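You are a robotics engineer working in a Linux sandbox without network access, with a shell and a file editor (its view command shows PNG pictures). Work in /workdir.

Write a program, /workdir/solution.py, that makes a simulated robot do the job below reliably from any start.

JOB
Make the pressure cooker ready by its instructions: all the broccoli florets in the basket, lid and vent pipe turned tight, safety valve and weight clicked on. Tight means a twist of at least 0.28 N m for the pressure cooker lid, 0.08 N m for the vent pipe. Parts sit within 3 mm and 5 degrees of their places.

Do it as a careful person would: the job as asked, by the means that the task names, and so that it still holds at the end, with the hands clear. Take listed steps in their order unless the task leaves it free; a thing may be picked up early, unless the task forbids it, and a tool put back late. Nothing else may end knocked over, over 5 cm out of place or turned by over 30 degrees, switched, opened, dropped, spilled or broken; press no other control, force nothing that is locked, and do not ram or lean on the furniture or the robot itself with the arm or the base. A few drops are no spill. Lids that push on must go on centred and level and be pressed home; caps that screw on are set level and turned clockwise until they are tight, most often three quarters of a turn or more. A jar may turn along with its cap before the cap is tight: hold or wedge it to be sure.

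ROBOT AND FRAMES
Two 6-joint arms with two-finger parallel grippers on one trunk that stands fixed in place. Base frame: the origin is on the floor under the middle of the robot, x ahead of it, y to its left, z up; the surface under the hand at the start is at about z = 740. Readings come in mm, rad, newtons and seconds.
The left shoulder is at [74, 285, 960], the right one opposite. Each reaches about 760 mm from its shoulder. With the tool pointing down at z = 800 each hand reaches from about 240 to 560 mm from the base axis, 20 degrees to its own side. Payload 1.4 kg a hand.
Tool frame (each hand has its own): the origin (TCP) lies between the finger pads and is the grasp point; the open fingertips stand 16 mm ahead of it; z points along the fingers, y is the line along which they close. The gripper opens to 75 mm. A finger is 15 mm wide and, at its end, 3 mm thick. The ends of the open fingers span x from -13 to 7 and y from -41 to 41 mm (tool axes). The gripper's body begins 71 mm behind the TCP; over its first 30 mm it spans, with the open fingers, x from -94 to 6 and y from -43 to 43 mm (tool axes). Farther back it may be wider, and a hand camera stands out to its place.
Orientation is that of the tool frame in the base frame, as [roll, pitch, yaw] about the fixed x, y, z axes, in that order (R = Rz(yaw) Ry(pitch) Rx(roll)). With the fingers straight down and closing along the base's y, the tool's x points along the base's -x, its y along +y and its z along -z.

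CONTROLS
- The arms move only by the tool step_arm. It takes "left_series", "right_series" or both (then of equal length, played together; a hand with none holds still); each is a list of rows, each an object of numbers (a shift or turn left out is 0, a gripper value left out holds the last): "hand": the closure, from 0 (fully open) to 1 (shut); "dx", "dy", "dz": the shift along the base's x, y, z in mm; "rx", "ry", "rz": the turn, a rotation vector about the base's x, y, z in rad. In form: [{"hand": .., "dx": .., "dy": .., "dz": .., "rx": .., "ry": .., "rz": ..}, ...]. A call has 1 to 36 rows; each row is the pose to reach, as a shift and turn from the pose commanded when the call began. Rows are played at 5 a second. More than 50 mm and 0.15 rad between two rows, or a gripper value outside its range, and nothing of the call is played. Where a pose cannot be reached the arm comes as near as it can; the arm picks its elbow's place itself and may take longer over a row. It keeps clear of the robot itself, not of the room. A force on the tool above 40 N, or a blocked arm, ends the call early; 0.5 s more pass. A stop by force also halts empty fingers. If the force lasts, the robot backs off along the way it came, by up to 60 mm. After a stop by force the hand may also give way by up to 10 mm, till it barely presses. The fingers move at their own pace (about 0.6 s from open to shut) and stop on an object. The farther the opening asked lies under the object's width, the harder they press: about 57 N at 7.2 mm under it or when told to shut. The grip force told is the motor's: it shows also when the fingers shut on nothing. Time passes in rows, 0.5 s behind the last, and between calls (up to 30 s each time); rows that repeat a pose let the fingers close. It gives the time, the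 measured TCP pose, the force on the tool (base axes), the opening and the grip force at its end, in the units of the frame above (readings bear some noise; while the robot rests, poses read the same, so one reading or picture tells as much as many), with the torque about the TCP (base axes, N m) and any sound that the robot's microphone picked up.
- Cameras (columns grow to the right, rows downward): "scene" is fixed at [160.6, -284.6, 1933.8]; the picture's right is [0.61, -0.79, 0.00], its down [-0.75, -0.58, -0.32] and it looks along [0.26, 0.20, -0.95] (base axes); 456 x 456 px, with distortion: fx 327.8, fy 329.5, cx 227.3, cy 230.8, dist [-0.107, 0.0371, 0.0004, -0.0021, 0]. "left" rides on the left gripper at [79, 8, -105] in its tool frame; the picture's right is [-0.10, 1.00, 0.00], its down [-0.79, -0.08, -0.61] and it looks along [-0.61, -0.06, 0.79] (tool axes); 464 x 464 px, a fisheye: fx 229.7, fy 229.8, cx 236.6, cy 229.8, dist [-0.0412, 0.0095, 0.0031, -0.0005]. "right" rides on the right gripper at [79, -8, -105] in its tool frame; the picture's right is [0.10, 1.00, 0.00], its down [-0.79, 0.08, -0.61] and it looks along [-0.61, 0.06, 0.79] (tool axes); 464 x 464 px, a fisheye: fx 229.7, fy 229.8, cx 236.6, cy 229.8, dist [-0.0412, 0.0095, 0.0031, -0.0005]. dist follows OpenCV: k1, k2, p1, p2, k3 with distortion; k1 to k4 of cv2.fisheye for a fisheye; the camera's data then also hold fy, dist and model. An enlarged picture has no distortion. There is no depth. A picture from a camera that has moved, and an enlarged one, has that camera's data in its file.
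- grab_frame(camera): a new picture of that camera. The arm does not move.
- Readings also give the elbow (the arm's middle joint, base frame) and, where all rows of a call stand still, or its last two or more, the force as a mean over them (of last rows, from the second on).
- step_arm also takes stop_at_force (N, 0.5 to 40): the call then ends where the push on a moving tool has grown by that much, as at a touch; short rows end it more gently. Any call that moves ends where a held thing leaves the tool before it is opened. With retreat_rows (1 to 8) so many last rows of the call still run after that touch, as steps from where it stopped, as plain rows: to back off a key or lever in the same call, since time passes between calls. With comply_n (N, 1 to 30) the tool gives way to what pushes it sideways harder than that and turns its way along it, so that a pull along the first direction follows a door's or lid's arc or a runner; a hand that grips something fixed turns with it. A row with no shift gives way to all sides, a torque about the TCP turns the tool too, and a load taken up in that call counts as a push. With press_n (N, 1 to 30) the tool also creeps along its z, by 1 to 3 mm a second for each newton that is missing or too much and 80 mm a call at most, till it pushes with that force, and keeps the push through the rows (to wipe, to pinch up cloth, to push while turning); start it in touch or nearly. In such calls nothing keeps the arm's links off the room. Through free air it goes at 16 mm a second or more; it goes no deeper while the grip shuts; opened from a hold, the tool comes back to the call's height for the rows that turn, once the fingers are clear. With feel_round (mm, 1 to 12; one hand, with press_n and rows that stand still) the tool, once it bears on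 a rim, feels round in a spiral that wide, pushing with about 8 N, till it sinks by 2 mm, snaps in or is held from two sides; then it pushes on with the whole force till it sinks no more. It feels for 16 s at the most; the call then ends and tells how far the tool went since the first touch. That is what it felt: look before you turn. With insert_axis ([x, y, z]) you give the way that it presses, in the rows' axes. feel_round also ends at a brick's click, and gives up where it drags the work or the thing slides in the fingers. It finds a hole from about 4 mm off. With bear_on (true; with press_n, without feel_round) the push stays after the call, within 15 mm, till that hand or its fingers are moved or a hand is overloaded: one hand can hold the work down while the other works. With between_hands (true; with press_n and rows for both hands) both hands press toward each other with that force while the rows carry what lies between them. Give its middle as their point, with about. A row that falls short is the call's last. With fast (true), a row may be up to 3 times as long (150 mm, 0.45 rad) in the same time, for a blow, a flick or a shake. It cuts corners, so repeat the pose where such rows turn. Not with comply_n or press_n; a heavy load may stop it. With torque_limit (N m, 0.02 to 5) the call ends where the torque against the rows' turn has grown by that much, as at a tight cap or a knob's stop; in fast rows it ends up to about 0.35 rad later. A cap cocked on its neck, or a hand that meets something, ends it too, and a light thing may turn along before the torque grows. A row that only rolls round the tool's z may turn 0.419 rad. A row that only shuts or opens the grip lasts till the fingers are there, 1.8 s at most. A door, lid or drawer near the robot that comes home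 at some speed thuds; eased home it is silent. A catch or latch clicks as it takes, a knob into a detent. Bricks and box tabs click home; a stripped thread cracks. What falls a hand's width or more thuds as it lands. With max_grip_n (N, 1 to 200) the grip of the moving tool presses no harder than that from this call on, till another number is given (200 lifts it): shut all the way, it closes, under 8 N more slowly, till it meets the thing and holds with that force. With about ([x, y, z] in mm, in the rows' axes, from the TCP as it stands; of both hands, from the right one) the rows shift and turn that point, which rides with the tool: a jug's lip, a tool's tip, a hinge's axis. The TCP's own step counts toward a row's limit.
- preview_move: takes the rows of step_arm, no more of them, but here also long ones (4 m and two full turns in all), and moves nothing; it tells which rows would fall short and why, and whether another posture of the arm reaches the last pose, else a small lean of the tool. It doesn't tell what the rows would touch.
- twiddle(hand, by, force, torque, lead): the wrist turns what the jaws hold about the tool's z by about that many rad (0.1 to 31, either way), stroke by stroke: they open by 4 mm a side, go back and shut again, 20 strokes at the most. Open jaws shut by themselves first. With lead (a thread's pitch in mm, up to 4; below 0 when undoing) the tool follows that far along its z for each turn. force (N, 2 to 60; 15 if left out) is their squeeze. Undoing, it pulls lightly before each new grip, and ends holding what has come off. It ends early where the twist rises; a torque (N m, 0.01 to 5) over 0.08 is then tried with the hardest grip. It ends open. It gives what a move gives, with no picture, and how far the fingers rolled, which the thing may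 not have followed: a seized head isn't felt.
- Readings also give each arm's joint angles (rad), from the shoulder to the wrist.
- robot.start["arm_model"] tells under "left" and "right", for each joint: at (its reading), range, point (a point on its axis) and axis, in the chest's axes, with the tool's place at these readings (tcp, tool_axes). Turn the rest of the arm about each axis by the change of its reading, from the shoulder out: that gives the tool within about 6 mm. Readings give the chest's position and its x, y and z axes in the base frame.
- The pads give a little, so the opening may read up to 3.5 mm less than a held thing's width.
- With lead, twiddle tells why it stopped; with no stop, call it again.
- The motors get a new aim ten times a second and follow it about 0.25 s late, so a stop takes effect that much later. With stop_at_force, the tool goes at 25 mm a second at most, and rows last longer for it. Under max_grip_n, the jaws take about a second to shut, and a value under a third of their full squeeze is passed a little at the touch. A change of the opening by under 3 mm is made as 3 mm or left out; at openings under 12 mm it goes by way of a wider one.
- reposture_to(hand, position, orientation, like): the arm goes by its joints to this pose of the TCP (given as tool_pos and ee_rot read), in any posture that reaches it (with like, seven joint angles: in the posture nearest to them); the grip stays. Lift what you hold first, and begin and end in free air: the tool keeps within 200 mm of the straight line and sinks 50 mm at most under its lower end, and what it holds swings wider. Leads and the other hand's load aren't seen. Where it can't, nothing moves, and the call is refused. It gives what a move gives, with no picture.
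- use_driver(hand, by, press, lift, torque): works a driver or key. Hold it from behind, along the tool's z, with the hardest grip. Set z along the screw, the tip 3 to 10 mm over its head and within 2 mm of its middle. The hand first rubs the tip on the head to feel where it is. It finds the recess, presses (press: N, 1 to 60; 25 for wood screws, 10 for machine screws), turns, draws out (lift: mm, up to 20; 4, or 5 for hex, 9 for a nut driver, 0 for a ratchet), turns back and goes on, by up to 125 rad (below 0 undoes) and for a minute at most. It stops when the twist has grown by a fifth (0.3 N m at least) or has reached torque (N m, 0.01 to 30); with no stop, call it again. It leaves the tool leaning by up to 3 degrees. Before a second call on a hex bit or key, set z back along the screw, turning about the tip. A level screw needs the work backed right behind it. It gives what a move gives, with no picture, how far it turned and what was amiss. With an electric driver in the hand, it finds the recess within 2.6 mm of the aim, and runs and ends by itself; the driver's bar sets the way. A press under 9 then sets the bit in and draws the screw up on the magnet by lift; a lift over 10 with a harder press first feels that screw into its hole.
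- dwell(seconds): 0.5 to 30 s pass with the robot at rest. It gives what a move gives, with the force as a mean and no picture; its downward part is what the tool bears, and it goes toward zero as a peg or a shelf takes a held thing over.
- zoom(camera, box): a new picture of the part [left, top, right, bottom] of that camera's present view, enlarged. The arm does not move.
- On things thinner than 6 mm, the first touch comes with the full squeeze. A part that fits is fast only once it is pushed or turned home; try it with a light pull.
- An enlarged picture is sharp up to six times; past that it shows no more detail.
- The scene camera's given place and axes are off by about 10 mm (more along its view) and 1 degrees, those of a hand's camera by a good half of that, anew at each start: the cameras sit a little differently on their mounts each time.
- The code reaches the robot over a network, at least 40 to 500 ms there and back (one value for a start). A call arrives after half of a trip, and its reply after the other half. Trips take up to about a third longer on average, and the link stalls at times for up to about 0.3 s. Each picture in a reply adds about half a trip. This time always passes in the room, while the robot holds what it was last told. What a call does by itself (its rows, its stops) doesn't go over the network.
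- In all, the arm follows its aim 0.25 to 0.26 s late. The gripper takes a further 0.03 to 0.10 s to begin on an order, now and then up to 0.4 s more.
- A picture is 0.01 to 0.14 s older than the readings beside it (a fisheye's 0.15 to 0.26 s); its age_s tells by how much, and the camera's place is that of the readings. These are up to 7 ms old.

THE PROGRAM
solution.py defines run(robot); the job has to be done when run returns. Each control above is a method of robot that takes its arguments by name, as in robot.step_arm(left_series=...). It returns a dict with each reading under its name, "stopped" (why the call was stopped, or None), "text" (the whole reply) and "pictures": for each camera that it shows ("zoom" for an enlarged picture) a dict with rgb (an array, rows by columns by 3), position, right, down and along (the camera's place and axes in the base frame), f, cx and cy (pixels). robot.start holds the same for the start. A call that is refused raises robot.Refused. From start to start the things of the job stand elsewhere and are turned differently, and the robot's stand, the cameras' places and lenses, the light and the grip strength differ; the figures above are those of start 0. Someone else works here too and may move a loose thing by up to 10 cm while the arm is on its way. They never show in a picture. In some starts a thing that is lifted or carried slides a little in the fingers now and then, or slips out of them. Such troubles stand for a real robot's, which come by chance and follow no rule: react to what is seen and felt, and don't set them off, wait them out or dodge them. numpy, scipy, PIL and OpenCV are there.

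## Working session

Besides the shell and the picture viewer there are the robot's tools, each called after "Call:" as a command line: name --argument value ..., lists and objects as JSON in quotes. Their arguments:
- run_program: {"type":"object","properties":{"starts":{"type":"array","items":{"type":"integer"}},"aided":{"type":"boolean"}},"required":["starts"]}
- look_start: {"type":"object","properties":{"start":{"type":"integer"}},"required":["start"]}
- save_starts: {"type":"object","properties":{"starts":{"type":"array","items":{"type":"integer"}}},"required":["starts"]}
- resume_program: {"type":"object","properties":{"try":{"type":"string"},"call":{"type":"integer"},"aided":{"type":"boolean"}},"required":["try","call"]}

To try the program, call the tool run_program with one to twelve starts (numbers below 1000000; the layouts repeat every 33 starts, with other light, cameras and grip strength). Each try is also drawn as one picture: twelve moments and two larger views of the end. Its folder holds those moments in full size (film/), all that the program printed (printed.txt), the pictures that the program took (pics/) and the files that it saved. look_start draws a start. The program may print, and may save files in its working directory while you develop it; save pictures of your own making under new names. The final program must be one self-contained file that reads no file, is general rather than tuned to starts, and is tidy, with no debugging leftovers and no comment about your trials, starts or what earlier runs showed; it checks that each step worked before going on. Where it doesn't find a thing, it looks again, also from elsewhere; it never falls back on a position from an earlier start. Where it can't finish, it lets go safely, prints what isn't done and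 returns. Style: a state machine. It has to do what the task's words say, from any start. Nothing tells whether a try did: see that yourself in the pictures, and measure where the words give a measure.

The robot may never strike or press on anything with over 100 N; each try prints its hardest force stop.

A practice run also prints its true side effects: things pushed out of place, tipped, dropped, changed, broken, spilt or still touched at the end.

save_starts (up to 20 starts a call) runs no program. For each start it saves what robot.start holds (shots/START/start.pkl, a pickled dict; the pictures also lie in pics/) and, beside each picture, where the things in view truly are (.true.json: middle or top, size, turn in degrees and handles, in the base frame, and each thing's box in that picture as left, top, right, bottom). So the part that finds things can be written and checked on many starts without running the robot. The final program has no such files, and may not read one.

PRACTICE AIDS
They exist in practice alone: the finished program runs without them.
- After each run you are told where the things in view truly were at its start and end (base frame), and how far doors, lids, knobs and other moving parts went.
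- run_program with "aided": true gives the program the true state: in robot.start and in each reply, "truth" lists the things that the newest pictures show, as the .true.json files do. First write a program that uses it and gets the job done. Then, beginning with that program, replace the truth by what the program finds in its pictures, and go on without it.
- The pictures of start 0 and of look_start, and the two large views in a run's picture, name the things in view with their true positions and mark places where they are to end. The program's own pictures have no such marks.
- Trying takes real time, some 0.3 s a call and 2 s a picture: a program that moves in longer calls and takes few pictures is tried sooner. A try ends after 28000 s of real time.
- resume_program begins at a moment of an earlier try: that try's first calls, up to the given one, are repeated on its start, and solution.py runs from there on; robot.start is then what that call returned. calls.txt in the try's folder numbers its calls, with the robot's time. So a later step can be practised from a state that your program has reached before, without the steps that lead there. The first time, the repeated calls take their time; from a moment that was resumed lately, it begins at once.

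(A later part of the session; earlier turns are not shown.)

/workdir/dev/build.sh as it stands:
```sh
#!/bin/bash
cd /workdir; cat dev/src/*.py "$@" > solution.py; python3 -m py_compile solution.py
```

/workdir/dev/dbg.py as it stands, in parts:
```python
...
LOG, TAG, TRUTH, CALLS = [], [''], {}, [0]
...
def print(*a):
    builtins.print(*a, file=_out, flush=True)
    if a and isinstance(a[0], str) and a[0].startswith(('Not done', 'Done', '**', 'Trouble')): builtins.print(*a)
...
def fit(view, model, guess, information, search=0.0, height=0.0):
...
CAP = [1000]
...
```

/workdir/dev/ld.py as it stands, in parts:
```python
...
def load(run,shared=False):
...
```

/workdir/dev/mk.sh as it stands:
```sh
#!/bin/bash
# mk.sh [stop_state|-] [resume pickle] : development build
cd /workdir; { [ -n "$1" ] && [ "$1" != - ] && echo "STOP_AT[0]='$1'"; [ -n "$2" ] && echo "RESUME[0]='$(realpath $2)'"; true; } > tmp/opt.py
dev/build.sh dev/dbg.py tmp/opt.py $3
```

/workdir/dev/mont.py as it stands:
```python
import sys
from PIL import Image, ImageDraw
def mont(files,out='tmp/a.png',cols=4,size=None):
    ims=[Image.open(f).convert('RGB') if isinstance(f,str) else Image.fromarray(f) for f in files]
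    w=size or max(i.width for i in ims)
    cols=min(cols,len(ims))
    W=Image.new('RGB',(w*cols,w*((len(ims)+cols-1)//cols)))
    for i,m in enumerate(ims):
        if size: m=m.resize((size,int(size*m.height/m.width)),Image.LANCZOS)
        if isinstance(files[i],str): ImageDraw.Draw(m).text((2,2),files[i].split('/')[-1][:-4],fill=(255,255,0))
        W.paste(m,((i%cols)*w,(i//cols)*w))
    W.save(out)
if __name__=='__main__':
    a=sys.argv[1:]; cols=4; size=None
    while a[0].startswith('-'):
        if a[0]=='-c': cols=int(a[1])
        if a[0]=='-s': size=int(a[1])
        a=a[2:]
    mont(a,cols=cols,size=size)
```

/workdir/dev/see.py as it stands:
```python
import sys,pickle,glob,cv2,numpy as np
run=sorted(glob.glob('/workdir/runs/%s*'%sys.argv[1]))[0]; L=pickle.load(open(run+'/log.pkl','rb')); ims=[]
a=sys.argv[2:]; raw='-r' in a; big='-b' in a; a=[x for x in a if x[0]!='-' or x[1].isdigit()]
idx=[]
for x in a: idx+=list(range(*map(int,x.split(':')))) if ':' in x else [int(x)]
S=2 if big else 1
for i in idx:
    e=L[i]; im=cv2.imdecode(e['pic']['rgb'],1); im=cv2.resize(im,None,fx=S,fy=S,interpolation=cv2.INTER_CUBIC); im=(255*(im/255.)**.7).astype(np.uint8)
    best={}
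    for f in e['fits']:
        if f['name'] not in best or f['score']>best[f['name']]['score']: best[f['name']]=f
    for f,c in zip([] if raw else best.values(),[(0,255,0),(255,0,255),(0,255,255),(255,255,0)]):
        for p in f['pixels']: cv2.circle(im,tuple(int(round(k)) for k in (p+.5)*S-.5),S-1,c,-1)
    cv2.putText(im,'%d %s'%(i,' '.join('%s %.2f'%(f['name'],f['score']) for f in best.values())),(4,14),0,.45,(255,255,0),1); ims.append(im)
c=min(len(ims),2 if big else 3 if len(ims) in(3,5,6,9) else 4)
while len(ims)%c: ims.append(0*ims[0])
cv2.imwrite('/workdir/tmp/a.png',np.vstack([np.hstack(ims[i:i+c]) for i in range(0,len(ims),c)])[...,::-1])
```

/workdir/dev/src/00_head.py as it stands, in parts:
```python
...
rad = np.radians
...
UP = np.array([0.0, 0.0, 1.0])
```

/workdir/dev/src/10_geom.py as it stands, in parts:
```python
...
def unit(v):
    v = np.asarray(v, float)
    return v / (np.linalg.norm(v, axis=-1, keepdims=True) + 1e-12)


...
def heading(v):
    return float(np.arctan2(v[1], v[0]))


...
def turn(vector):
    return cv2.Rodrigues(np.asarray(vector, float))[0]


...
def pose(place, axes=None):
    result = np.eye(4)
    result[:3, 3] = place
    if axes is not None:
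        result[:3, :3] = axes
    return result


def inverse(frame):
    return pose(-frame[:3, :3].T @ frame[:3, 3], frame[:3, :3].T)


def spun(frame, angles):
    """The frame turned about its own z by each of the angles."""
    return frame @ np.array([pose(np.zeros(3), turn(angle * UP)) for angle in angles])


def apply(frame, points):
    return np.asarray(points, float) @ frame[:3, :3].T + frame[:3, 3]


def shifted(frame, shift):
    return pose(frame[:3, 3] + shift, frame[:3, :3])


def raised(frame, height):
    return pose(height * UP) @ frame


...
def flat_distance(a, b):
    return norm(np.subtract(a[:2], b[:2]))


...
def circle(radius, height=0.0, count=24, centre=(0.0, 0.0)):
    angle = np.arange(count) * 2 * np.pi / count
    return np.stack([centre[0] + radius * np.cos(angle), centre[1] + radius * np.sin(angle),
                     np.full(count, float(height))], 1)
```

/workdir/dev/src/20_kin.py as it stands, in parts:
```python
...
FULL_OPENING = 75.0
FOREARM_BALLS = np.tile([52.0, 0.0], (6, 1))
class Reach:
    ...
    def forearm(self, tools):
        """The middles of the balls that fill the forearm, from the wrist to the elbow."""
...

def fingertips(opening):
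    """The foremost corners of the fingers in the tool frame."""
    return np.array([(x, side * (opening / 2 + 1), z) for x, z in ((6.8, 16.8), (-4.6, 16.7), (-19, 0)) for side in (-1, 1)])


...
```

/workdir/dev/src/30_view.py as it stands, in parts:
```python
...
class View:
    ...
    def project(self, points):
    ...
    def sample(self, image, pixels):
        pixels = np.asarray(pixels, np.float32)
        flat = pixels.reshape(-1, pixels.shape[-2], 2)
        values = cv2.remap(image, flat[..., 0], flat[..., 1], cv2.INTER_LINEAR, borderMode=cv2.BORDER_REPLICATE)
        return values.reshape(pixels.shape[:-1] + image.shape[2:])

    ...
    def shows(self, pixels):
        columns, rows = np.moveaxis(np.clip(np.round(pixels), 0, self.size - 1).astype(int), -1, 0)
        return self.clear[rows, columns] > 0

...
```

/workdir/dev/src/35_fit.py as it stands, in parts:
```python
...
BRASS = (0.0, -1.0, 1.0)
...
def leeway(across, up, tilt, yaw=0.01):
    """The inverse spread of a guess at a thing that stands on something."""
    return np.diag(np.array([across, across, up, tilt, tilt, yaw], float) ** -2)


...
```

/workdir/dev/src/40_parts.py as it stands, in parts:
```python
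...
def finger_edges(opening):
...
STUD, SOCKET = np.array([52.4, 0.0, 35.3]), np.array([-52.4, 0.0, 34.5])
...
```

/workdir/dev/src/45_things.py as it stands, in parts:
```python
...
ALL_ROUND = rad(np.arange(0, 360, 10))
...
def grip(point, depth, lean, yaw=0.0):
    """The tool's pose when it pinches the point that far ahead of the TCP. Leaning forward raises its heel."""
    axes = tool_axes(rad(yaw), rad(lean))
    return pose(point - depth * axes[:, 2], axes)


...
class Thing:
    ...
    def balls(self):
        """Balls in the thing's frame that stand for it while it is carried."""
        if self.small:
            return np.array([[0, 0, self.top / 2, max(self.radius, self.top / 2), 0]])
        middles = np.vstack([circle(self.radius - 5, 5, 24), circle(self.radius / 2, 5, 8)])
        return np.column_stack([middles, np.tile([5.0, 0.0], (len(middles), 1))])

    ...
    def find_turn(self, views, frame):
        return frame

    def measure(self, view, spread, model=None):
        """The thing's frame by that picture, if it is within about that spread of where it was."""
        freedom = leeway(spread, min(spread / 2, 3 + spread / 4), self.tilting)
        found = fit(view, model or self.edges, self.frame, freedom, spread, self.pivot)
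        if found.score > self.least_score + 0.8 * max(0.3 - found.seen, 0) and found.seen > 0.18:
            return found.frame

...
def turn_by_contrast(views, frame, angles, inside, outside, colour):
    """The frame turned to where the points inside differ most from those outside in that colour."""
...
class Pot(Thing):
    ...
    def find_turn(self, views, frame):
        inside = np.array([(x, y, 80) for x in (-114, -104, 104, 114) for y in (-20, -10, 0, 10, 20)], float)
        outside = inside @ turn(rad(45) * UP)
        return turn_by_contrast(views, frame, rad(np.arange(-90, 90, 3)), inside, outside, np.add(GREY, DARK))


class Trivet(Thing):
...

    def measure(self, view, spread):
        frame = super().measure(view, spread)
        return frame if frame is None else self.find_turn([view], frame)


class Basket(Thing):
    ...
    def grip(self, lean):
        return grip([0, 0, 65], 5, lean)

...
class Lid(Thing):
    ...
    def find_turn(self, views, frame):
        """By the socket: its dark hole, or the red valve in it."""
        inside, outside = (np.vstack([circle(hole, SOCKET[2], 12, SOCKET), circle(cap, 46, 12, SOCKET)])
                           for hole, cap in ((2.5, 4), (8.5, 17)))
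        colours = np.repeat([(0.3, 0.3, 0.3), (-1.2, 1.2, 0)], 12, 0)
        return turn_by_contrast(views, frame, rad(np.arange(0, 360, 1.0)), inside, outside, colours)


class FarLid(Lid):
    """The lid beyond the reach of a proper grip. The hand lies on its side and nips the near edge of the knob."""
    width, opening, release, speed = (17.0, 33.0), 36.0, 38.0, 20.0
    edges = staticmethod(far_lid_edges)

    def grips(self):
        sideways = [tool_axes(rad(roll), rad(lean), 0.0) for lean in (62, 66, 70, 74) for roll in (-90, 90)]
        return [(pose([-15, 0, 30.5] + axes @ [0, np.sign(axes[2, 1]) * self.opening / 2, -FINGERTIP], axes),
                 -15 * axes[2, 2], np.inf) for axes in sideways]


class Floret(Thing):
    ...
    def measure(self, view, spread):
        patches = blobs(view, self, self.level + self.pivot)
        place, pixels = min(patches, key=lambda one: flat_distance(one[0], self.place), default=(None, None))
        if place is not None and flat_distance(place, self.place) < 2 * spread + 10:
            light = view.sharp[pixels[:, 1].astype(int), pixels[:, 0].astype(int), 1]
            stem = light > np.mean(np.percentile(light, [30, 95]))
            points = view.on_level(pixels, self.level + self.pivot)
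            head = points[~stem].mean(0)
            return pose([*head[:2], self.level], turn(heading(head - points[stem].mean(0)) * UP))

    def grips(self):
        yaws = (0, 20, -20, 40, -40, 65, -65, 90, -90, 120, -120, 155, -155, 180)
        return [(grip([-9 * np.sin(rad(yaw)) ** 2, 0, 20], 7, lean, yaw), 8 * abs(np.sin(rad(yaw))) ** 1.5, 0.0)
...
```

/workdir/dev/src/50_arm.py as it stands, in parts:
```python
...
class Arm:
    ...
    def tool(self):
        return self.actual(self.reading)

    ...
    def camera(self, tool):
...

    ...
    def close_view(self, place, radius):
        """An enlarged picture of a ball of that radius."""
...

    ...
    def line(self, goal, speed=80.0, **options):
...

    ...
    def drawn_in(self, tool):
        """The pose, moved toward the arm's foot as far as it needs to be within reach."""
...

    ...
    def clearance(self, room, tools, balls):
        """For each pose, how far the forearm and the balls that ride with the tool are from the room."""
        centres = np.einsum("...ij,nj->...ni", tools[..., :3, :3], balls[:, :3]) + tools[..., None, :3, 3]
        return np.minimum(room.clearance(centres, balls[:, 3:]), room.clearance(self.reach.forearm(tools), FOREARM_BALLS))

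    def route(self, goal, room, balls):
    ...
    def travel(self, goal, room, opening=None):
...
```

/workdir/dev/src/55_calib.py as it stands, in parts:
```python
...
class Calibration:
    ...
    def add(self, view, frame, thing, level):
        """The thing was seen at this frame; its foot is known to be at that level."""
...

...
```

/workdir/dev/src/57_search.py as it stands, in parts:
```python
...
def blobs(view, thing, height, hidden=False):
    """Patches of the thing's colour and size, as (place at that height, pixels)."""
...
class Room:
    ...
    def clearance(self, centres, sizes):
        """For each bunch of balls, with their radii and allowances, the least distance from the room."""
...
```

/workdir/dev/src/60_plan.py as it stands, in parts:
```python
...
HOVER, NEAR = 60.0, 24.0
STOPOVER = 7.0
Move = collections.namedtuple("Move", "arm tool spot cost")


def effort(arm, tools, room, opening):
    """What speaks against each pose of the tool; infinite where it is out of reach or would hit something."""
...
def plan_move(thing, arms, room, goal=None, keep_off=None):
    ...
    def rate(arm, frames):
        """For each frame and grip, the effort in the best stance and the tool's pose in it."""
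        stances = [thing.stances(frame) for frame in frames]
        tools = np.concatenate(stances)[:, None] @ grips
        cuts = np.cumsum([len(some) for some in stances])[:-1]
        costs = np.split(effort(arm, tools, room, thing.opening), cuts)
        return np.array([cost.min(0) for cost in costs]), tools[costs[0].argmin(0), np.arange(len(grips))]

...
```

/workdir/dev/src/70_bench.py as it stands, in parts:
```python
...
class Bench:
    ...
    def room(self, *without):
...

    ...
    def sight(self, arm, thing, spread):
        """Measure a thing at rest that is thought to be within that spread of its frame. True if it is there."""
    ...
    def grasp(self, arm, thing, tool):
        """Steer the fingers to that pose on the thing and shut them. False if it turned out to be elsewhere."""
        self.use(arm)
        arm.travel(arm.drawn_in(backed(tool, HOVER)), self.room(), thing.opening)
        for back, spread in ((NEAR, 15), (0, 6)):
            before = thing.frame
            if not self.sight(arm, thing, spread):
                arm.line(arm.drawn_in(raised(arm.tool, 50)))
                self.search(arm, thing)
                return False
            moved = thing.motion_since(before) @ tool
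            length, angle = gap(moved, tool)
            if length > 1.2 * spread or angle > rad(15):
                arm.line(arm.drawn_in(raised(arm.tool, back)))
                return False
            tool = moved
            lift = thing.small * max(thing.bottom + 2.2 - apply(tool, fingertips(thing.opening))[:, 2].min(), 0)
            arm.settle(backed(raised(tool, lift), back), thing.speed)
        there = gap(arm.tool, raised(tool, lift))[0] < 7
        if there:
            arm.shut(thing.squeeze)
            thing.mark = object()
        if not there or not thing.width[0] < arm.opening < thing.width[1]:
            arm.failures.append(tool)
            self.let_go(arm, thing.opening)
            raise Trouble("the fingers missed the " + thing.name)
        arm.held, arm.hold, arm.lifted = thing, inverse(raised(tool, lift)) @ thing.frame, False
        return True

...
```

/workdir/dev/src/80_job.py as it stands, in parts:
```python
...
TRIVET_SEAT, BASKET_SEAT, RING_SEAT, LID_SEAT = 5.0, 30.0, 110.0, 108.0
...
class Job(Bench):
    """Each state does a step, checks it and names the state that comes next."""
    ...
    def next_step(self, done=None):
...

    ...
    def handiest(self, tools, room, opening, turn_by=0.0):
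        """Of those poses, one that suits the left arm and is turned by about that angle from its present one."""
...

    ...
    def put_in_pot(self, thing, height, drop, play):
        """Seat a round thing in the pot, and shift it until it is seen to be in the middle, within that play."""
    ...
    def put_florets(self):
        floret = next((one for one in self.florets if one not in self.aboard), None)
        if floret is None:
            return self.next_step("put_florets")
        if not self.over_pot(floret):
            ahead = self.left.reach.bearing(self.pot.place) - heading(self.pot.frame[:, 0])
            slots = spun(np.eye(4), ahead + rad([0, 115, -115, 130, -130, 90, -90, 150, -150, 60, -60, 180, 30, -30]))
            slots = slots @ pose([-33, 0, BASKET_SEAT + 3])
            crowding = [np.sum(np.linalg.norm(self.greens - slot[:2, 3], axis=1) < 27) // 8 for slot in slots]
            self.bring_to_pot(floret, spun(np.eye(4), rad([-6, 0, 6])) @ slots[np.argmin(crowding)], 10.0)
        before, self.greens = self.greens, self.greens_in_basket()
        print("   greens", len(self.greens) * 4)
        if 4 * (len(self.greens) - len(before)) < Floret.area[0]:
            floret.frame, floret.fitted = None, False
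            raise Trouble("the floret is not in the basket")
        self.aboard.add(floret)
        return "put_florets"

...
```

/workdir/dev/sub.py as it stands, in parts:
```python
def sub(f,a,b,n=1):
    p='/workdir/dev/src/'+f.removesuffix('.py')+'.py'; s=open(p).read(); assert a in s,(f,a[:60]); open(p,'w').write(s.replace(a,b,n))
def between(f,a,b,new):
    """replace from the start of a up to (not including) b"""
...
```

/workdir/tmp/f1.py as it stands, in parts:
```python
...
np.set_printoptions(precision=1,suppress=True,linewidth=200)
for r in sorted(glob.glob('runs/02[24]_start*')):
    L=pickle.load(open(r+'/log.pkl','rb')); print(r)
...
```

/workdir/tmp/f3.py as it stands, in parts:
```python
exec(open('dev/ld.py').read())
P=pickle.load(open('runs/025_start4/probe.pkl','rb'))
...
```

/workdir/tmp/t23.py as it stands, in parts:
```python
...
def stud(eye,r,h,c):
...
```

```bash
cd /workdir && cat > tmp/f4.py <<'E'
exec(open('dev/ld.py').read())
def old(views,frame):
    return Lid().find_turn(views,frame)
def new(views,frame):
    marks=((SOCKET,34.5,2.5,8.5,(0.9,0.6,-0.6)),(SOCKET,46,4,17,(-1.2,1.7,-0.5)),(STUD,36,5,16,BRASS))
    inside=np.vstack([circle(a,h,12,c) for c,h,a,b,_ in marks]); outside=np.vstack([circle(b,h,12,c) for c,h,a,b,_ in marks])
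    colours=np.repeat([m[4] for m in marks],12,0)
    return turn_by_contrast(views,frame,rad(np.arange(0,360,1.0)),inside,outside,colours)
def gains(views,frame,marks):
    inside=np.vstack([circle(a,h,12,c) for c,h,a,b,_ in marks]); outside=np.vstack([circle(b,h,12,c) for c,h,a,b,_ in marks])
    colour=np.repeat([m[4] for m in marks],12,0); angles=rad(np.arange(0,360,1.0))
    frames, gains = spun(frame, angles), np.zeros(len(angles))
    for view in views:
        pixels = [view.project(np.array([apply(one, points) for one in frames])) for points in (inside, outside)]
        change = np.sum((view.sample(view.sharp, pixels[1]) - view.sample(view.sharp, pixels[0])) * colour, -1)
        gains += np.sum(np.clip(change, -0.3, 1.0) * view.shows(pixels[0]) * view.shows(pixels[1]), 1)/12
    return ndimage.gaussian_filter1d(gains,2,mode='wrap')
A=((SOCKET,34.5,2.5,8.5,(0.3,0.3,0.3)),(SOCKET,46,4,17,(-1.2,1.2,0)))
B=((SOCKET,34.5,2.5,8.5,(0.9,0.6,-0.6)),(SOCKET,46,4,17,(-1.2,1.7,-0.5)),(STUD,36,5,16,BRASS))
C=((SOCKET,34.5,2.5,8.5,(0.3,0.3,0.3)),(SOCKET,46,4,17,(-1.2,1.2,0)),(STUD,36,5,16,(0,-1.5,1.5)))
for r in sorted(glob.glob('runs/02[24]_start*')):
    L=load(r[5:])
    for i,e in enumerate(L):
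        fs=[f for f in e['fits'] if f['name']=='lid']; ts=[t for t in e['truth'] or [] if t['name'].endswith('lid')]
        if not fs or not ts or ts[0]['centre'][2]<850: continue
        f=fs[0]['frame']; loc=apply(inverse(f),e['v'].eye)
        if np.hypot(*loc[:2])>45: continue
        f=spun(f,[rad(ts[0]['yaw'])-heading(f[:,0])])[0]; s=''
        for M in (A,B,C):
            g=gains([e['v']],f,M); near=np.r_[g[:12],g[-12:]].max(); far=g[25:-25].max(); s+='  | %4d %.2f %.2f'%((g.argmax()+180)%360-180,near,far)
        print(r[5:],i,e['tag'],s)
E
python3 tmp/f4.py
```

```text
022_start11 134 put_lid   |   -3 0.82 0.13  |   -3 0.79 0.13  |   -3 0.83 0.15
022_start11 137 tighten_lid   |    0 0.94 0.24  |    0 0.89 0.19  |    0 0.94 0.25
022_start11 141 recover   |   -1 0.91 0.23  |    0 0.85 0.18  |   -1 0.90 0.24
022_start11 169 recover   |    0 0.87 0.33  |    0 1.48 0.19  |    0 1.84 0.42
022_start11 174 put_pipe   |    0 0.92 0.34  |    0 1.56 0.22  |    0 1.89 0.42
022_start2 98 put_lid   |    1 0.90 0.19  |    1 0.87 0.18  |    1 0.89 0.20
022_start2 101 tighten_lid   |    1 0.94 0.13  |    1 0.96 0.10  |    1 0.97 0.13
022_start2 127 recover   |    1 0.92 0.43  |    1 1.45 0.34  |    1 1.72 0.43
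022_start2 137 recover   |    1 0.93 0.45  |    1 1.49 0.33  |    1 1.78 0.47
022_start2 144 put_pipe   |    1 0.87 0.32  |    1 1.13 0.14  |    1 1.26 0.31
022_start33 83 put_lid   |    0 0.94 0.19  |    0 0.81 0.23  |    0 0.91 0.27
022_start33 86 tighten_lid   |   -1 0.96 0.11  |   -1 0.96 0.11  |   -1 0.98 0.16
022_start33 115 put_pipe   |   -1 0.98 0.29  |   -1 1.26 0.10  |   -1 1.43 0.33
024_start1 83 put_lid   |    0 0.97 0.12  |    0 0.95 0.07  |    0 0.97 0.12
024_start1 86 tighten_lid   |    0 0.86 0.24  |    0 0.89 0.21  |    0 0.92 0.24
024_start1 127 recover   |    0 0.85 0.17  |   -1 0.87 0.15  |    0 0.88 0.17
024_start1 168 recover   |   -1 0.87 0.15  |   -1 0.91 0.12  |   -1 0.91 0.14
024_start1 209 recover   |   -1 0.88 0.15  |   -1 0.91 0.12  |   -1 0.91 0.14
024_start3 78 put_lid   |    1 0.99 0.39  |    1 0.96 0.36  |    1 0.99 0.39
024_start3 81 tighten_lid   |    0 0.86 0.37  |    0 0.90 0.35  |    0 0.91 0.38
024_start3 108 put_pipe   |    0 0.88 0.79  |    0 1.68 0.31  |    0 1.86 0.78
024_start3 109 put_pipe   |    0 0.88 0.54  |    0 1.68 0.43  |    0 1.86 0.53
024_start3 115 put_valve   |   -1 0.98 0.52  |   -1 1.75 0.24  |    0 1.96 0.51
024_start3 117 put_valve   | -180 0.51 0.63  |    0 1.09 0.24  |    0 1.49 0.72
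024_start3 119 put_valve   |   -4 1.02 0.39  |    0 1.52 0.31  |   -2 1.90 0.58
024_start3 121 put_valve   |   -4 0.96 0.40  |    0 1.51 0.32  |   -2 1.87 0.58
024_start41 83 put_lid   |   -1 0.87 0.17  |   -1 0.87 0.15  |   -1 0.87 0.17
024_start41 86 tighten_lid   |   -1 0.93 0.28  |    0 0.85 0.23  |   -1 0.93 0.30
024_start41 120 put_pipe   |    0 0.93 0.48  |    0 1.56 0.26  |   -1 1.91 0.58
024_start5 78 put_lid   |    1 0.99 0.12  |    1 0.96 0.10  |    1 0.98 0.12
024_start5 81 tighten_lid   |    1 0.92 0.16  |    1 0.93 0.14  |    1 0.94 0.16
024_start5 86 recover   |    1 0.91 0.12  |    0 0.93 0.10  |    1 0.93 0.12
024_start5 92 recover   |    1 0.89 0.15  |    1 0.89 0.16  |    1 0.88 0.16
024_start5 127 put_pipe   |    2 0.93 0.71  |    1 1.57 0.15  |    2 1.82 0.70
024_start6 107 put_lid   |    0 0.87 0.12  |    0 0.89 0.08  |    0 0.89 0.08
024_start6 110 tighten_lid   |    0 0.55 0.21  |    1 0.36 0.22  |    0 0.57 0.22
024_start6 138 put_pipe   | -179 0.56 0.60  |    0 1.05 0.23  |    0 1.53 0.75
024_start6 145 recover   |    0 0.55 0.54  |    0 1.07 0.21  |    0 1.53 0.69
024_start6 150 put_pipe   | -179 0.47 0.54  |    0 1.00 0.24  |    0 1.46 0.69
024_start6 157 recover   | -179 0.54 0.58  |    0 1.10 0.22  |    0 1.53 0.73
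024_start6 166 recover   | -179 0.52 0.55  |    0 1.04 0.23  |    0 1.50 0.70
```

```bash
cd /workdir && cat > tmp/ed.py <<'E'
import sys; sys.path.insert(0,'/workdir/dev')
from sub import *
between('45_things','''        """By the socket: its dark hole, or the red valve in it."""''','''

class FarLid''','''        """By the socket's dark hole or the red valve in it, and by the brass pipe on the stud."""
        marks = ((SOCKET, 34.5, 2.5, 8.5), (SOCKET, 46, 4, 17), (STUD, 36, 5, 16))
        inside = np.vstack([circle(radius, height, 12, centre) for centre, height, radius, _ in marks])
        outside = np.vstack([circle(radius, height, 12, centre) for centre, height, _, radius in marks])
        colours = np.repeat([(0.45, 0.35, 0), (-1.2, 1.7, -0.5), (0, -1.5, 1.5)], 12, 0)
        return turn_by_contrast(views, frame, rad(np.arange(0, 360, 1.0)), inside, outside, colours)
''')
sub('45_things','''            head = points[~stem].mean(0)
            return pose([*head[:2], self.level], turn(heading(head - points[stem].mean(0)) * UP))
''','''            head = points[~stem].mean(0)
            at_rest = self.fitted and flat_distance(head, self.place) < 14
            ahead = self.frame[:3, 0] if at_rest else head - points[stem].mean(0)
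            return pose([*head[:2], self.level], turn(heading(ahead) * UP))
''')
sub('45_things','''    def measure(self, view, spread):
        patches = blobs(view, self, self.level + self.pivot)
''','''    def measure(self, view, spread):
        """The head may hide the stem from the side, so a floret that has not moved keeps its heading."""
        patches = blobs(view, self, self.level + self.pivot)
''')
sub('60_plan','''        cuts = np.cumsum([len(some) for some in stances])[:-1]
        costs = np.split(effort(arm, tools, room, thing.opening), cuts)
''','''        costs = effort(arm, tools, room, thing.opening)
        if thing.small:
            costs[costs < np.inf] += 9 * (room.clearance(carried(tools[costs < np.inf], SIGHT), SIGHT[:, 3:]) < 0)
        costs = np.split(costs, np.cumsum([len(some) for some in stances])[:-1])
''')
sub('60_plan','''STOPOVER = 7.0
''','''STOPOVER = 7.0
SIGHT = np.array([(79 * share, 0, 8 - (113 + NEAR) * share, 5, 0) for share in (0.2, 0.3, 0.45, 0.6, 0.8)])
''')
sub('20_kin','''def fingertips(opening):''','''def carried(tools, balls):
    """For each pose of the tool, the middles of the balls that ride with it."""
    return np.einsum("...ij,nj->...ni", tools[..., :3, :3], balls[:, :3]) + tools[..., None, :3, 3]


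def fingertips(opening):''')
sub('50_arm','''        centres = np.einsum("...ij,nj->...ni", tools[..., :3, :3], balls[:, :3]) + tools[..., None, :3, 3]
        return np.minimum(room.clearance(centres, balls[:, 3:]), room.clearance(self.reach.forearm(tools), FOREARM_BALLS))
''','''        return np.minimum(room.clearance(carried(tools, balls), balls[:, 3:]),
                          room.clearance(self.reach.forearm(tools), FOREARM_BALLS))
''')
sub('70_bench','''            if not self.sight(arm, thing, spread):
                arm.line(''','''            if not self.sight(arm, thing, spread):
                arm.failures.append(tool)
                arm.line(''')
sub('80_job','''            slots = slots @ pose([-33, 0, BASKET_SEAT + 3])''','''            slots = slots @ pose([-28, 0, BASKET_SEAT + 3])''')
sub('80_job','''slots[np.argmin(crowding)], 10.0)
''','''slots[np.argmin(crowding)], 15.0)
            floret.frame = raised(floret.frame, -15)
''')
sub('80_job','''        if floret is None:
            return self.next_step("put_florets")
''','''        if floret is None:
            self.put_in_pot(self.basket, BASKET_SEAT, -1.0, 1.9)
            return self.next_step("put_florets")
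''')
E
python3 tmp/ed.py; cat dev/sub.py; grep -n "class FarLid" -B6 dev/src/45_things.py; grep -n "bring_to_pot" dev/src/80_job.py
```

```text
def sub(f,a,b,n=1):
    p='/workdir/dev/src/'+f.removesuffix('.py')+'.py'; s=open(p).read(); assert a in s,(f,a[:60]); open(p,'w').write(s.replace(a,b,n))
def between(f,a,b,new):
    """replace from the start of a up to (not including) b"""
    p='/workdir/dev/src/'+f.removesuffix('.py')+'.py'; s=open(p).read(); i=s.index(a); j=s.index(b,i+1) if b else len(s); open(p,'w').write(s[:i]+new+s[j:])
240-        inside = np.vstack([circle(radius, height, 12, centre) for centre, height, radius, _ in marks])
241-        outside = np.vstack([circle(radius, height, 12, centre) for centre, height, _, radius in marks])
242-        colours = np.repeat([(0.45, 0.35, 0), (-1.2, 1.7, -0.5), (0, -1.5, 1.5)], 12, 0)
243-        return turn_by_contrast(views, frame, rad(np.arange(0, 360, 1.0)), inside, outside, colours)
244-
245-
246:class FarLid(Lid):
148:    def bring_to_pot(self, thing, seats, drop):
182:        tool = None if self.over_pot(thing) else self.bring_to_pot(thing, spun(pose(height * UP), ALL_ROUND), drop)
229:            self.bring_to_pot(floret, spun(np.eye(4), rad([-6, 0, 6])) @ slots[np.argmin(crowding)], 15.0)
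```

```bash
cd /workdir && cat > dev/e11.py <<'E'
_fip = Job.find_in_pot; _seen = set()
def _find_in_pot(self, thing, height, spread):
    local = _fip(self, thing, height, spread)
    if (thing.name, TAG[0]) not in _seen:
        _seen.add((thing.name, TAG[0])); arm = self.left; tag = TAG[0]
        for turn_by in (0, rad(100)):
            base = self.handiest(spun(pose(self.pot.middle), ALL_ROUND) @ grip([30, 0, 0], 85, 0), self.room(), FULL_OPENING, turn_by)
            for off in (-30, 0, 26):
                arm.travel(arm.drawn_in(base @ pose([off, 0, 0])), self.room(), FULL_OPENING)
                TAG[0] = 'extra'
                arm.view(); LOG[-1].update(thing=thing.name, pot=self.pot.frame, frame=thing.frame, off=off, zoom=0)
                arm.close_view(self.pot.middle, 112); LOG[-1].update(thing=thing.name, pot=self.pot.frame, frame=thing.frame, off=off, zoom=1)
                TAG[0] = tag
    return local
Job.find_in_pot = _find_in_pot
CAP[0] = 1200
E
dev/mk.sh - "" dev/e11.py
```

```text
(no output)
```

Call:
run_program --starts '[7,9,10,34]' --aided true

```text
start 7: the program ran to its end; ended at 776 s after 491 calls; force stops 0; side effects: none; picture: runs/026_start7/film.png
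truly, at the start (base frame, mm): pressure cooker pot middle [620.0, 160.0, 797.0], turned -90.0 degrees; steamer trivet middle [508.0, 383.0, 752.0], turned -85.0 degrees; steamer basket middle [485.0, -40.0, 777.0], turned -90.0 degrees; broccoli floret middle [430.0, 235.0, 768.0], turned -90.0 degrees; broccoli floret middle [430.0, 160.0, 769.0], turned -90.0 degrees; broccoli floret middle [412.0, 84.0, 768.0], turned -36.0 degrees; sealing ring middle [574.0, -219.0, 759.0], turned -84.0 degrees; pressure cooker lid middle [665.0, 478.0, 769.0], turned -56.0 degrees; safety valve middle [398.0, 560.0, 750.0], turned -125.0 degrees; vent pipe middle [420.0, -239.0, 748.0], turned -170.0 degrees; pressure weight middle [378.0, -192.0, 756.0], turned -21.0 degrees; cream prep board middle [435.0, 160.0, 744.0], turned -90.0 degrees; valve holder middle [460.0, 510.0, 744.0], turned -90.0 degrees; long drying board middle [574.0, -219.0, 747.0], turned -84.0 degrees
truly, at the end (base frame, mm): pressure cooker pot middle [428.0, 412.0, 797.0], turned -158.0 degrees; steamer trivet middle [429.0, 411.0, 758.0], turned 45.0 degrees; steamer basket middle [428.0, 414.0, 808.0], turned -36.0 degrees; broccoli floret middle [438.0, 451.0, 794.0], turned 166.0 degrees; broccoli floret middle [457.0, 387.0, 795.0], turned 60.0 degrees; broccoli floret middle [394.0, 398.0, 794.0], turned -50.0 degrees; sealing ring middle [429.0, 414.0, 854.0], turned -18.0 degrees; pressure cooker lid middle [620.0, 283.0, 769.0], turned -38.0 degrees; vent pipe middle [420.0, -239.0, 748.0], turned -170.0 degrees; pressure weight middle [378.0, -192.0, 756.0], turned -21.0 degrees; long drying board middle [574.0, -219.0, 747.0], turned -85.0 degrees
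Trouble: the pot is not where it was.
Trouble: the pot is not where it was.
Trouble: the pot is not where it was.
Trouble: the pot is not where it was.
Not done: lid on the pot, lid turned tight, vent pipe turned tight, safety valve clicked on, weight clicked on

start 9: the program ran to its end; ended at 207 s after 129 calls; force stops 0; side effects: none; picture: runs/026_start9/film.png
truly, at the start (base frame, mm): pressure cooker pot middle [570.0, 10.0, 797.0], turned -90.0 degrees; steamer trivet middle [430.0, 210.0, 752.0], turned -70.0 degrees; steamer basket middle [435.0, -190.0, 777.0], turned -90.0 degrees; broccoli floret middle [365.0, 79.0, 768.0], turned -90.0 degrees; broccoli floret middle [365.0, 4.0, 769.0], turned -90.0 degrees; broccoli floret middle [365.0, -71.0, 768.0], turned -90.0 degrees; sealing ring middle [587.0, -361.0, 759.0], turned -89.0 degrees; pressure cooker lid middle [671.0, 343.0, 769.0], turned -40.0 degrees; safety valve middle [351.0, 377.0, 750.0], turned -7.0 degrees; vent pipe middle [397.0, -333.0, 748.0], turned -175.0 degrees; pressure weight middle [449.0, -391.0, 756.0], turned -154.0 degrees; cream prep board middle [370.0, 4.0, 744.0], turned -90.0 degrees; valve holder middle [410.0, 360.0, 744.0], turned -90.0 degrees
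truly, at the end (base frame, mm): pressure cooker pot middle [570.0, 10.0, 797.0], turned -90.0 degrees; steamer trivet middle [430.0, 210.0, 752.0], turned -70.0 degrees; steamer basket middle [435.0, -190.0, 777.0], turned -90.0 degrees; broccoli floret middle [365.0, 79.0, 768.0], turned -90.0 degrees; broccoli floret middle [365.0, 4.0, 769.0], turned -90.0 degrees; broccoli floret middle [365.0, -71.0, 768.0], turned -90.0 degrees; sealing ring middle [587.0, -361.0, 759.0], turned -89.0 degrees; pressure cooker lid middle [671.0, 343.0, 769.0], turned -40.0 degrees; safety valve middle [351.0, 377.0, 750.0], turned -7.0 degrees; vent pipe middle [397.0, -333.0, 748.0], turned -175.0 degrees; pressure weight middle [449.0, -391.0, 756.0], turned -154.0 degrees; valve holder middle [410.0, 360.0, 744.0], turned -90.0 degrees; long drying board middle [587.0, -361.0, 747.0], turned -89.0 degrees; cream prep board middle [370.0, 4.0, 744.0], turned -90.0 degrees
Trouble: the right camera does not make out its fingers.
Trouble: the right camera does not make out its fingers.
Trouble: the right camera does not make out its fingers.
Trouble: the right camera does not make out its fingers.
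Not done: trivet in the pot, basket on the trivet, florets in the basket, sealing ring on the pot, lid on the pot, lid turned tight, vent pipe turned tight, safety valve clicked on, weight clicked on

start 10: the program ran to its end; ended at 1896 s after 863 calls; force stops 0; side effects: none; picture: runs/026_start10/film.png
truly, at the start (base frame, mm): pressure cooker pot middle [478.0, 98.0, 797.0], turned 178.0 degrees; steamer trivet middle [325.0, 311.0, 752.0], turned -71.0 degrees; steamer basket middle [297.0, -121.0, 777.0], turned -94.0 degrees; broccoli floret middle [271.0, 182.0, 768.0], turned -90.0 degrees; broccoli floret middle [272.0, 107.0, 769.0], turned -90.0 degrees; broccoli floret middle [272.0, 32.0, 768.0], turned -90.0 degrees; sealing ring middle [513.0, -219.0, 759.0], turned -76.0 degrees; pressure cooker lid middle [543.0, 340.0, 769.0], turned -70.0 degrees; safety valve middle [227.0, 453.0, 750.0], turned -38.0 degrees; vent pipe middle [338.0, -234.0, 748.0], turned -5.0 degrees; pressure weight middle [333.0, -318.0, 756.0], turned -5.0 degrees; cream prep board middle [276.0, 107.0, 744.0], turned -90.0 degrees; long drying board middle [513.0, -219.0, 747.0], turned -76.0 degrees; valve holder middle [310.0, 460.0, 744.0], turned -90.0 degrees
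truly, at the end (base frame, mm): pressure cooker pot middle [430.0, 304.0, 797.0], turned -178.0 degrees; pressure cooker lid middle [430.0, 304.0, 874.0], turned 129.0 degrees; safety valve middle [450.0, 144.0, 749.0], turned 180.0 degrees; vent pipe middle [397.0, 344.0, 888.0], turned 81.0 degrees; pressure weight middle [333.0, -318.0, 756.0], turned -5.0 degrees; valve holder middle [310.0, 460.0, 744.0], turned -90.0 degrees; long drying board middle [508.0, -220.0, 747.0], turned -76.0 degrees; cream prep board middle [276.0, 107.0, 744.0], turned -90.0 degrees
Trouble: the left arm was stopped: stopped in row 9 (left hand): the held thing left the tool; the commanded pose is now the measured one.
Trouble: the fingers missed the vent pipe.
Trouble: the safety valve does not go onto its seat.
Trouble: the safety valve does not go onto its seat.
Trouble: the safety valve does not go onto its seat.
Trouble: the safety valve does not go onto its seat.
Not done: safety valve clicked on, weight clicked on

start 34: the program ran to its end; ended at 1163 s after 707 calls; force stops 0; side effects: none; picture: runs/026_start34/film.png
truly, at the start (base frame, mm): pressure cooker pot middle [620.0, 10.0, 797.0], turned -90.0 degrees; steamer trivet middle [479.0, 215.0, 752.0], turned -69.0 degrees; steamer basket middle [485.0, -190.0, 777.0], turned -90.0 degrees; broccoli floret middle [430.0, 85.0, 768.0], turned -90.0 degrees; broccoli floret middle [430.0, 10.0, 769.0], turned -90.0 degrees; broccoli floret middle [423.0, -71.0, 768.0], turned -18.0 degrees; sealing ring middle [658.0, -318.0, 759.0], turned -89.0 degrees; pressure cooker lid middle [740.0, 280.0, 769.0], turned -162.0 degrees; safety valve middle [466.0, 430.0, 750.0], turned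 -24.0 degrees; vent pipe middle [486.0, -396.0, 748.0], turned 150.0 degrees; pressure weight middle [431.0, -359.0, 756.0], turned -26.0 degrees; valve holder middle [460.0, 360.0, 744.0], turned -90.0 degrees
truly, at the end (base frame, mm): pressure cooker pot middle [424.0, 252.0, 797.0], turned -11.0 degrees; pressure cooker lid middle [424.0, 252.0, 874.0], turned 111.0 degrees; safety valve middle [442.0, 203.0, 882.0], turned -148.0 degrees; vent pipe middle [406.0, 301.0, 887.0], turned -86.0 degrees; pressure weight middle [406.0, 301.0, 903.0], turned 84.0 degrees
Trouble: the left arm was stopped: stopped in row 6 (left hand): the held thing left the tool; the commanded pose is now the measured one.
Done.
```

```bash
cd /workdir; python3 dev/see.py 026_start9 1 3 11 13 15 17 19 10 -r
```

```text
(no output)
```

View /workdir/tmp/a.png

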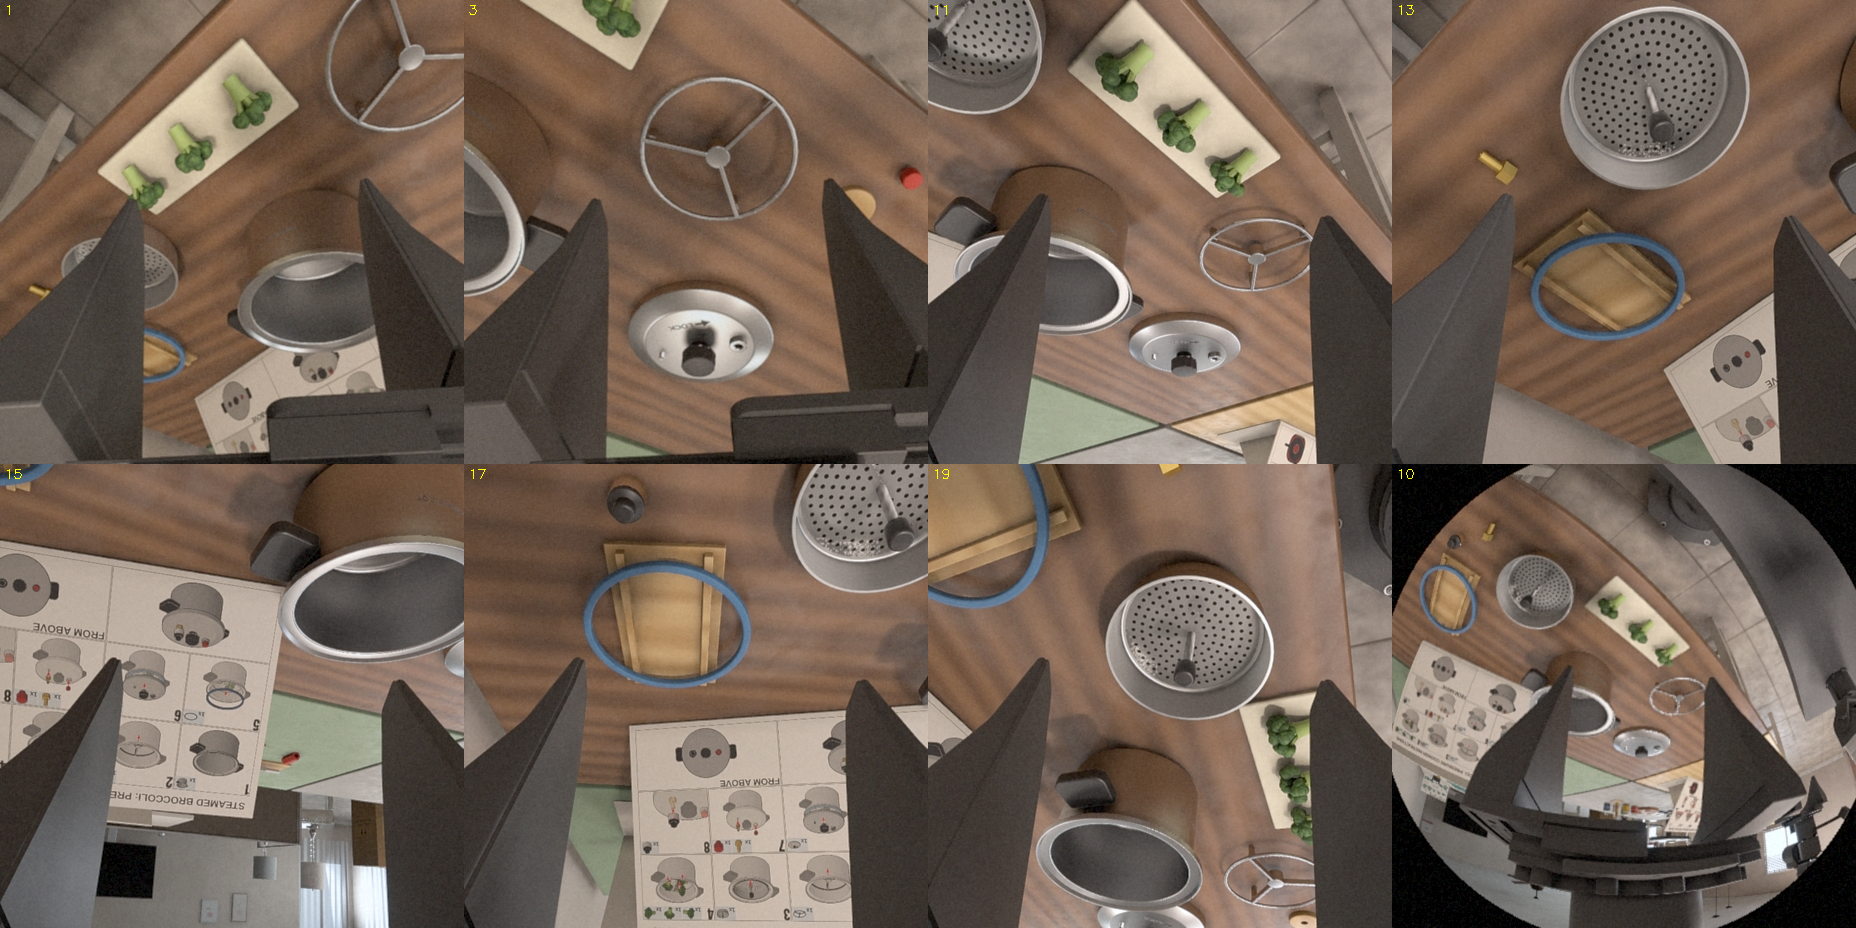

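```bash
cd /workdir && cat > tmp/f5.py <<'E'
exec(open('dev/ld.py').read())
import time
for r in ['026_start9','026_start7','026_start10','026_start34']+[x[5:] for x in sorted(glob.glob('runs/02[24]_start*'))]:
    L=load(r)
    for side,idx in(('left',range(1,10,2)),('right',range(11,20,2))):
        vs=[L[i]['v'] for i in idx]; view=vs[0]; view.rgb=np.mean([v.rgb for v in vs],0); view.clear=np.pad(np.ones((view.size-6,)*2,np.uint8),3)
        fingers=finger_edges(np.mean([v.opening for v in vs])); s=''; t=time.time()
        along=unit(view.tool[:3,3]-view.eye)
        for d in(0,-22,22):
            f=fit(view,lambda eye:fingers,shifted(view.tool,d*along),leeway(14,14,.008,.008),search=10)
            s+=' | %.2f %s'%(f.score,((f.place-view.tool[:3,3])@view.camera[:3,:3]).round(1))
        print(r,side,s,'%.1f'%(time.time()-t))
E
python3 tmp/f5.py
```

```text
026_start9 left  | 0.76 [ 4.8 -3.3  4.9] | 0.36 [ 7.9 -1.8 -8.5] | 0.76 [ 4.8 -3.3  5. ] 0.3
026_start9 right  | 0.34 [  4.4   3.  -12. ] | 0.65 [  6.8   4.2 -21.2] | 0.29 [1.1 1.5 3.4] 0.2
026_start7 left  | 0.71 [  1.4   6.1 -13.5] | 0.71 [  1.4   6.1 -13.5] | 0.35 [-3.1  4.5  2.7] 0.2
026_start7 right  | 0.74 [ 3.1  4.8 -0.4] | 0.39 [ 4.4  5.2 -5.8] | 0.74 [ 3.1  4.8 -0.4] 0.2
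026_start10 left  | 0.74 [ 5.1  0.1 -1.5] | 0.38 [  1.8   2.5 -12.8] | 0.74 [ 5.1  0.1 -1.5] 0.2
026_start10 right  | 0.75 [-0.2  1.2 -3.1] | 0.39 [ -2.4   2.5 -11.4] | 0.75 [-0.2  1.2 -3.1] 0.2
026_start34 left  | 0.78 [-0.7  0.8 13.3] | 0.37 [ 2.5  2.2 -0.1] | 0.78 [-0.7  0.8 13.3] 0.2
026_start34 right  | 0.71 [2.3 5.8 5.6] | 0.42 [ 4.3  7.3 -3.1] | 0.71 [2.3 5.8 5.7] 0.3
022_start11 left  | 0.80 [-1.1  0.4 20. ] | 0.41 [ -8.    5.1 -11.5] | 0.80 [-1.1  0.4 20. ] 0.3
022_start11 right  | 0.76 [-1.2 -1.   1. ] | 0.39 [ -4.1   0.8 -10.7] | 0.76 [-1.2 -1.   1. ] 0.2
022_start2 left  | 0.74 [4.5 6.7 0.6] | 0.32 [  0.3   8.4 -14.2] | 0.74 [4.5 6.7 0.7] 0.2
022_start2 right  | 0.77 [-3.7  4.5  3. ] | 0.38 [  0.4   6.6 -12. ] | 0.77 [-3.7  4.5  3. ] 0.3
022_start33 left  | 0.73 [-12.9  -5.7   5. ] | 0.33 [ -7.8  -2.9 -10.6] | 0.73 [-12.9  -5.7   5. ] 0.2
022_start33 right  | 0.73 [ 0.6  5.7 -5.5] | 0.73 [ 0.6  5.7 -5.5] | 0.73 [ 0.6  5.7 -5.4] 0.2
022_start8 left  | 0.66 [ 0.5  0.6 -8.5] | 0.65 [ 0.4  0.7 -8.8] | 0.35 [-2.9 -1.8  4.8] 0.3
022_start8 right  | 0.73 [-0.4 -2.7  3.5] | 0.36 [ 2.8 -0.7 -8.7] | 0.73 [-0.4 -2.7  3.5] 0.3
024_start1 left  | 0.77 [-4.9  1.2  2.5] | 0.40 [-7.3  2.4 -8. ] | 0.77 [-4.9  1.2  2.5] 0.3
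024_start1 right  | 0.74 [-3.9  0.8  4.1] | 0.33 [  1.2   3.9 -14.7] | 0.74 [-3.9  0.8  4.2] 0.3
024_start3 left  | 0.74 [-4.1  6.9  1.1] | 0.31 [ -0.9   7.6 -10.5] | 0.74 [-4.1  6.9  1.1] 0.3
024_start3 right  | 0.73 [ 3.6 -2.1 -1. ] | 0.35 [  0.6  -0.2 -11.6] | 0.73 [ 3.6 -2.1 -1. ] 0.3
024_start4 left  | 0.77 [5.  3.7 7.8] | 0.30 [ -0.2   5.3 -10.6] | 0.77 [5.  3.7 7.8] 0.3
024_start4 right  | 0.75 [2.3 2.4 0.3] | 0.41 [  5.2   4.2 -11.2] | 0.75 [2.3 2.4 0.3] 0.3
024_start41 left  | 0.79 [2.8 0.6 5.8] | 0.43 [ 5.7  1.9 -6.7] | 0.79 [2.8 0.6 5.8] 0.2
024_start41 right  | 0.75 [4.2 1.  0.4] | 0.43 [  7.    2.8 -11.5] | 0.75 [4.2 1.  0.5] 0.2
024_start5 left  | 0.75 [ 4.4 -0.2  4.4] | 0.37 [ -0.4   2.7 -13.5] | 0.75 [ 4.4 -0.2  4.4] 0.2
024_start5 right  | 0.73 [-2.9  8.5 -0.7] | 0.42 [ -5.4   9.5 -11. ] | 0.72 [-2.9  8.5 -0.7] 0.2
024_start6 left  | 0.77 [-2.  -2.   2.8] | 0.36 [ -5.9   0.2 -12.5] | 0.77 [-2.  -2.   2.9] 0.2
024_start6 right  | 0.75 [ 0.9 -0.5  4.3] | 0.37 [ 3.6  1.1 -6.3] | 0.75 [ 0.9 -0.5  4.3] 0.3
```

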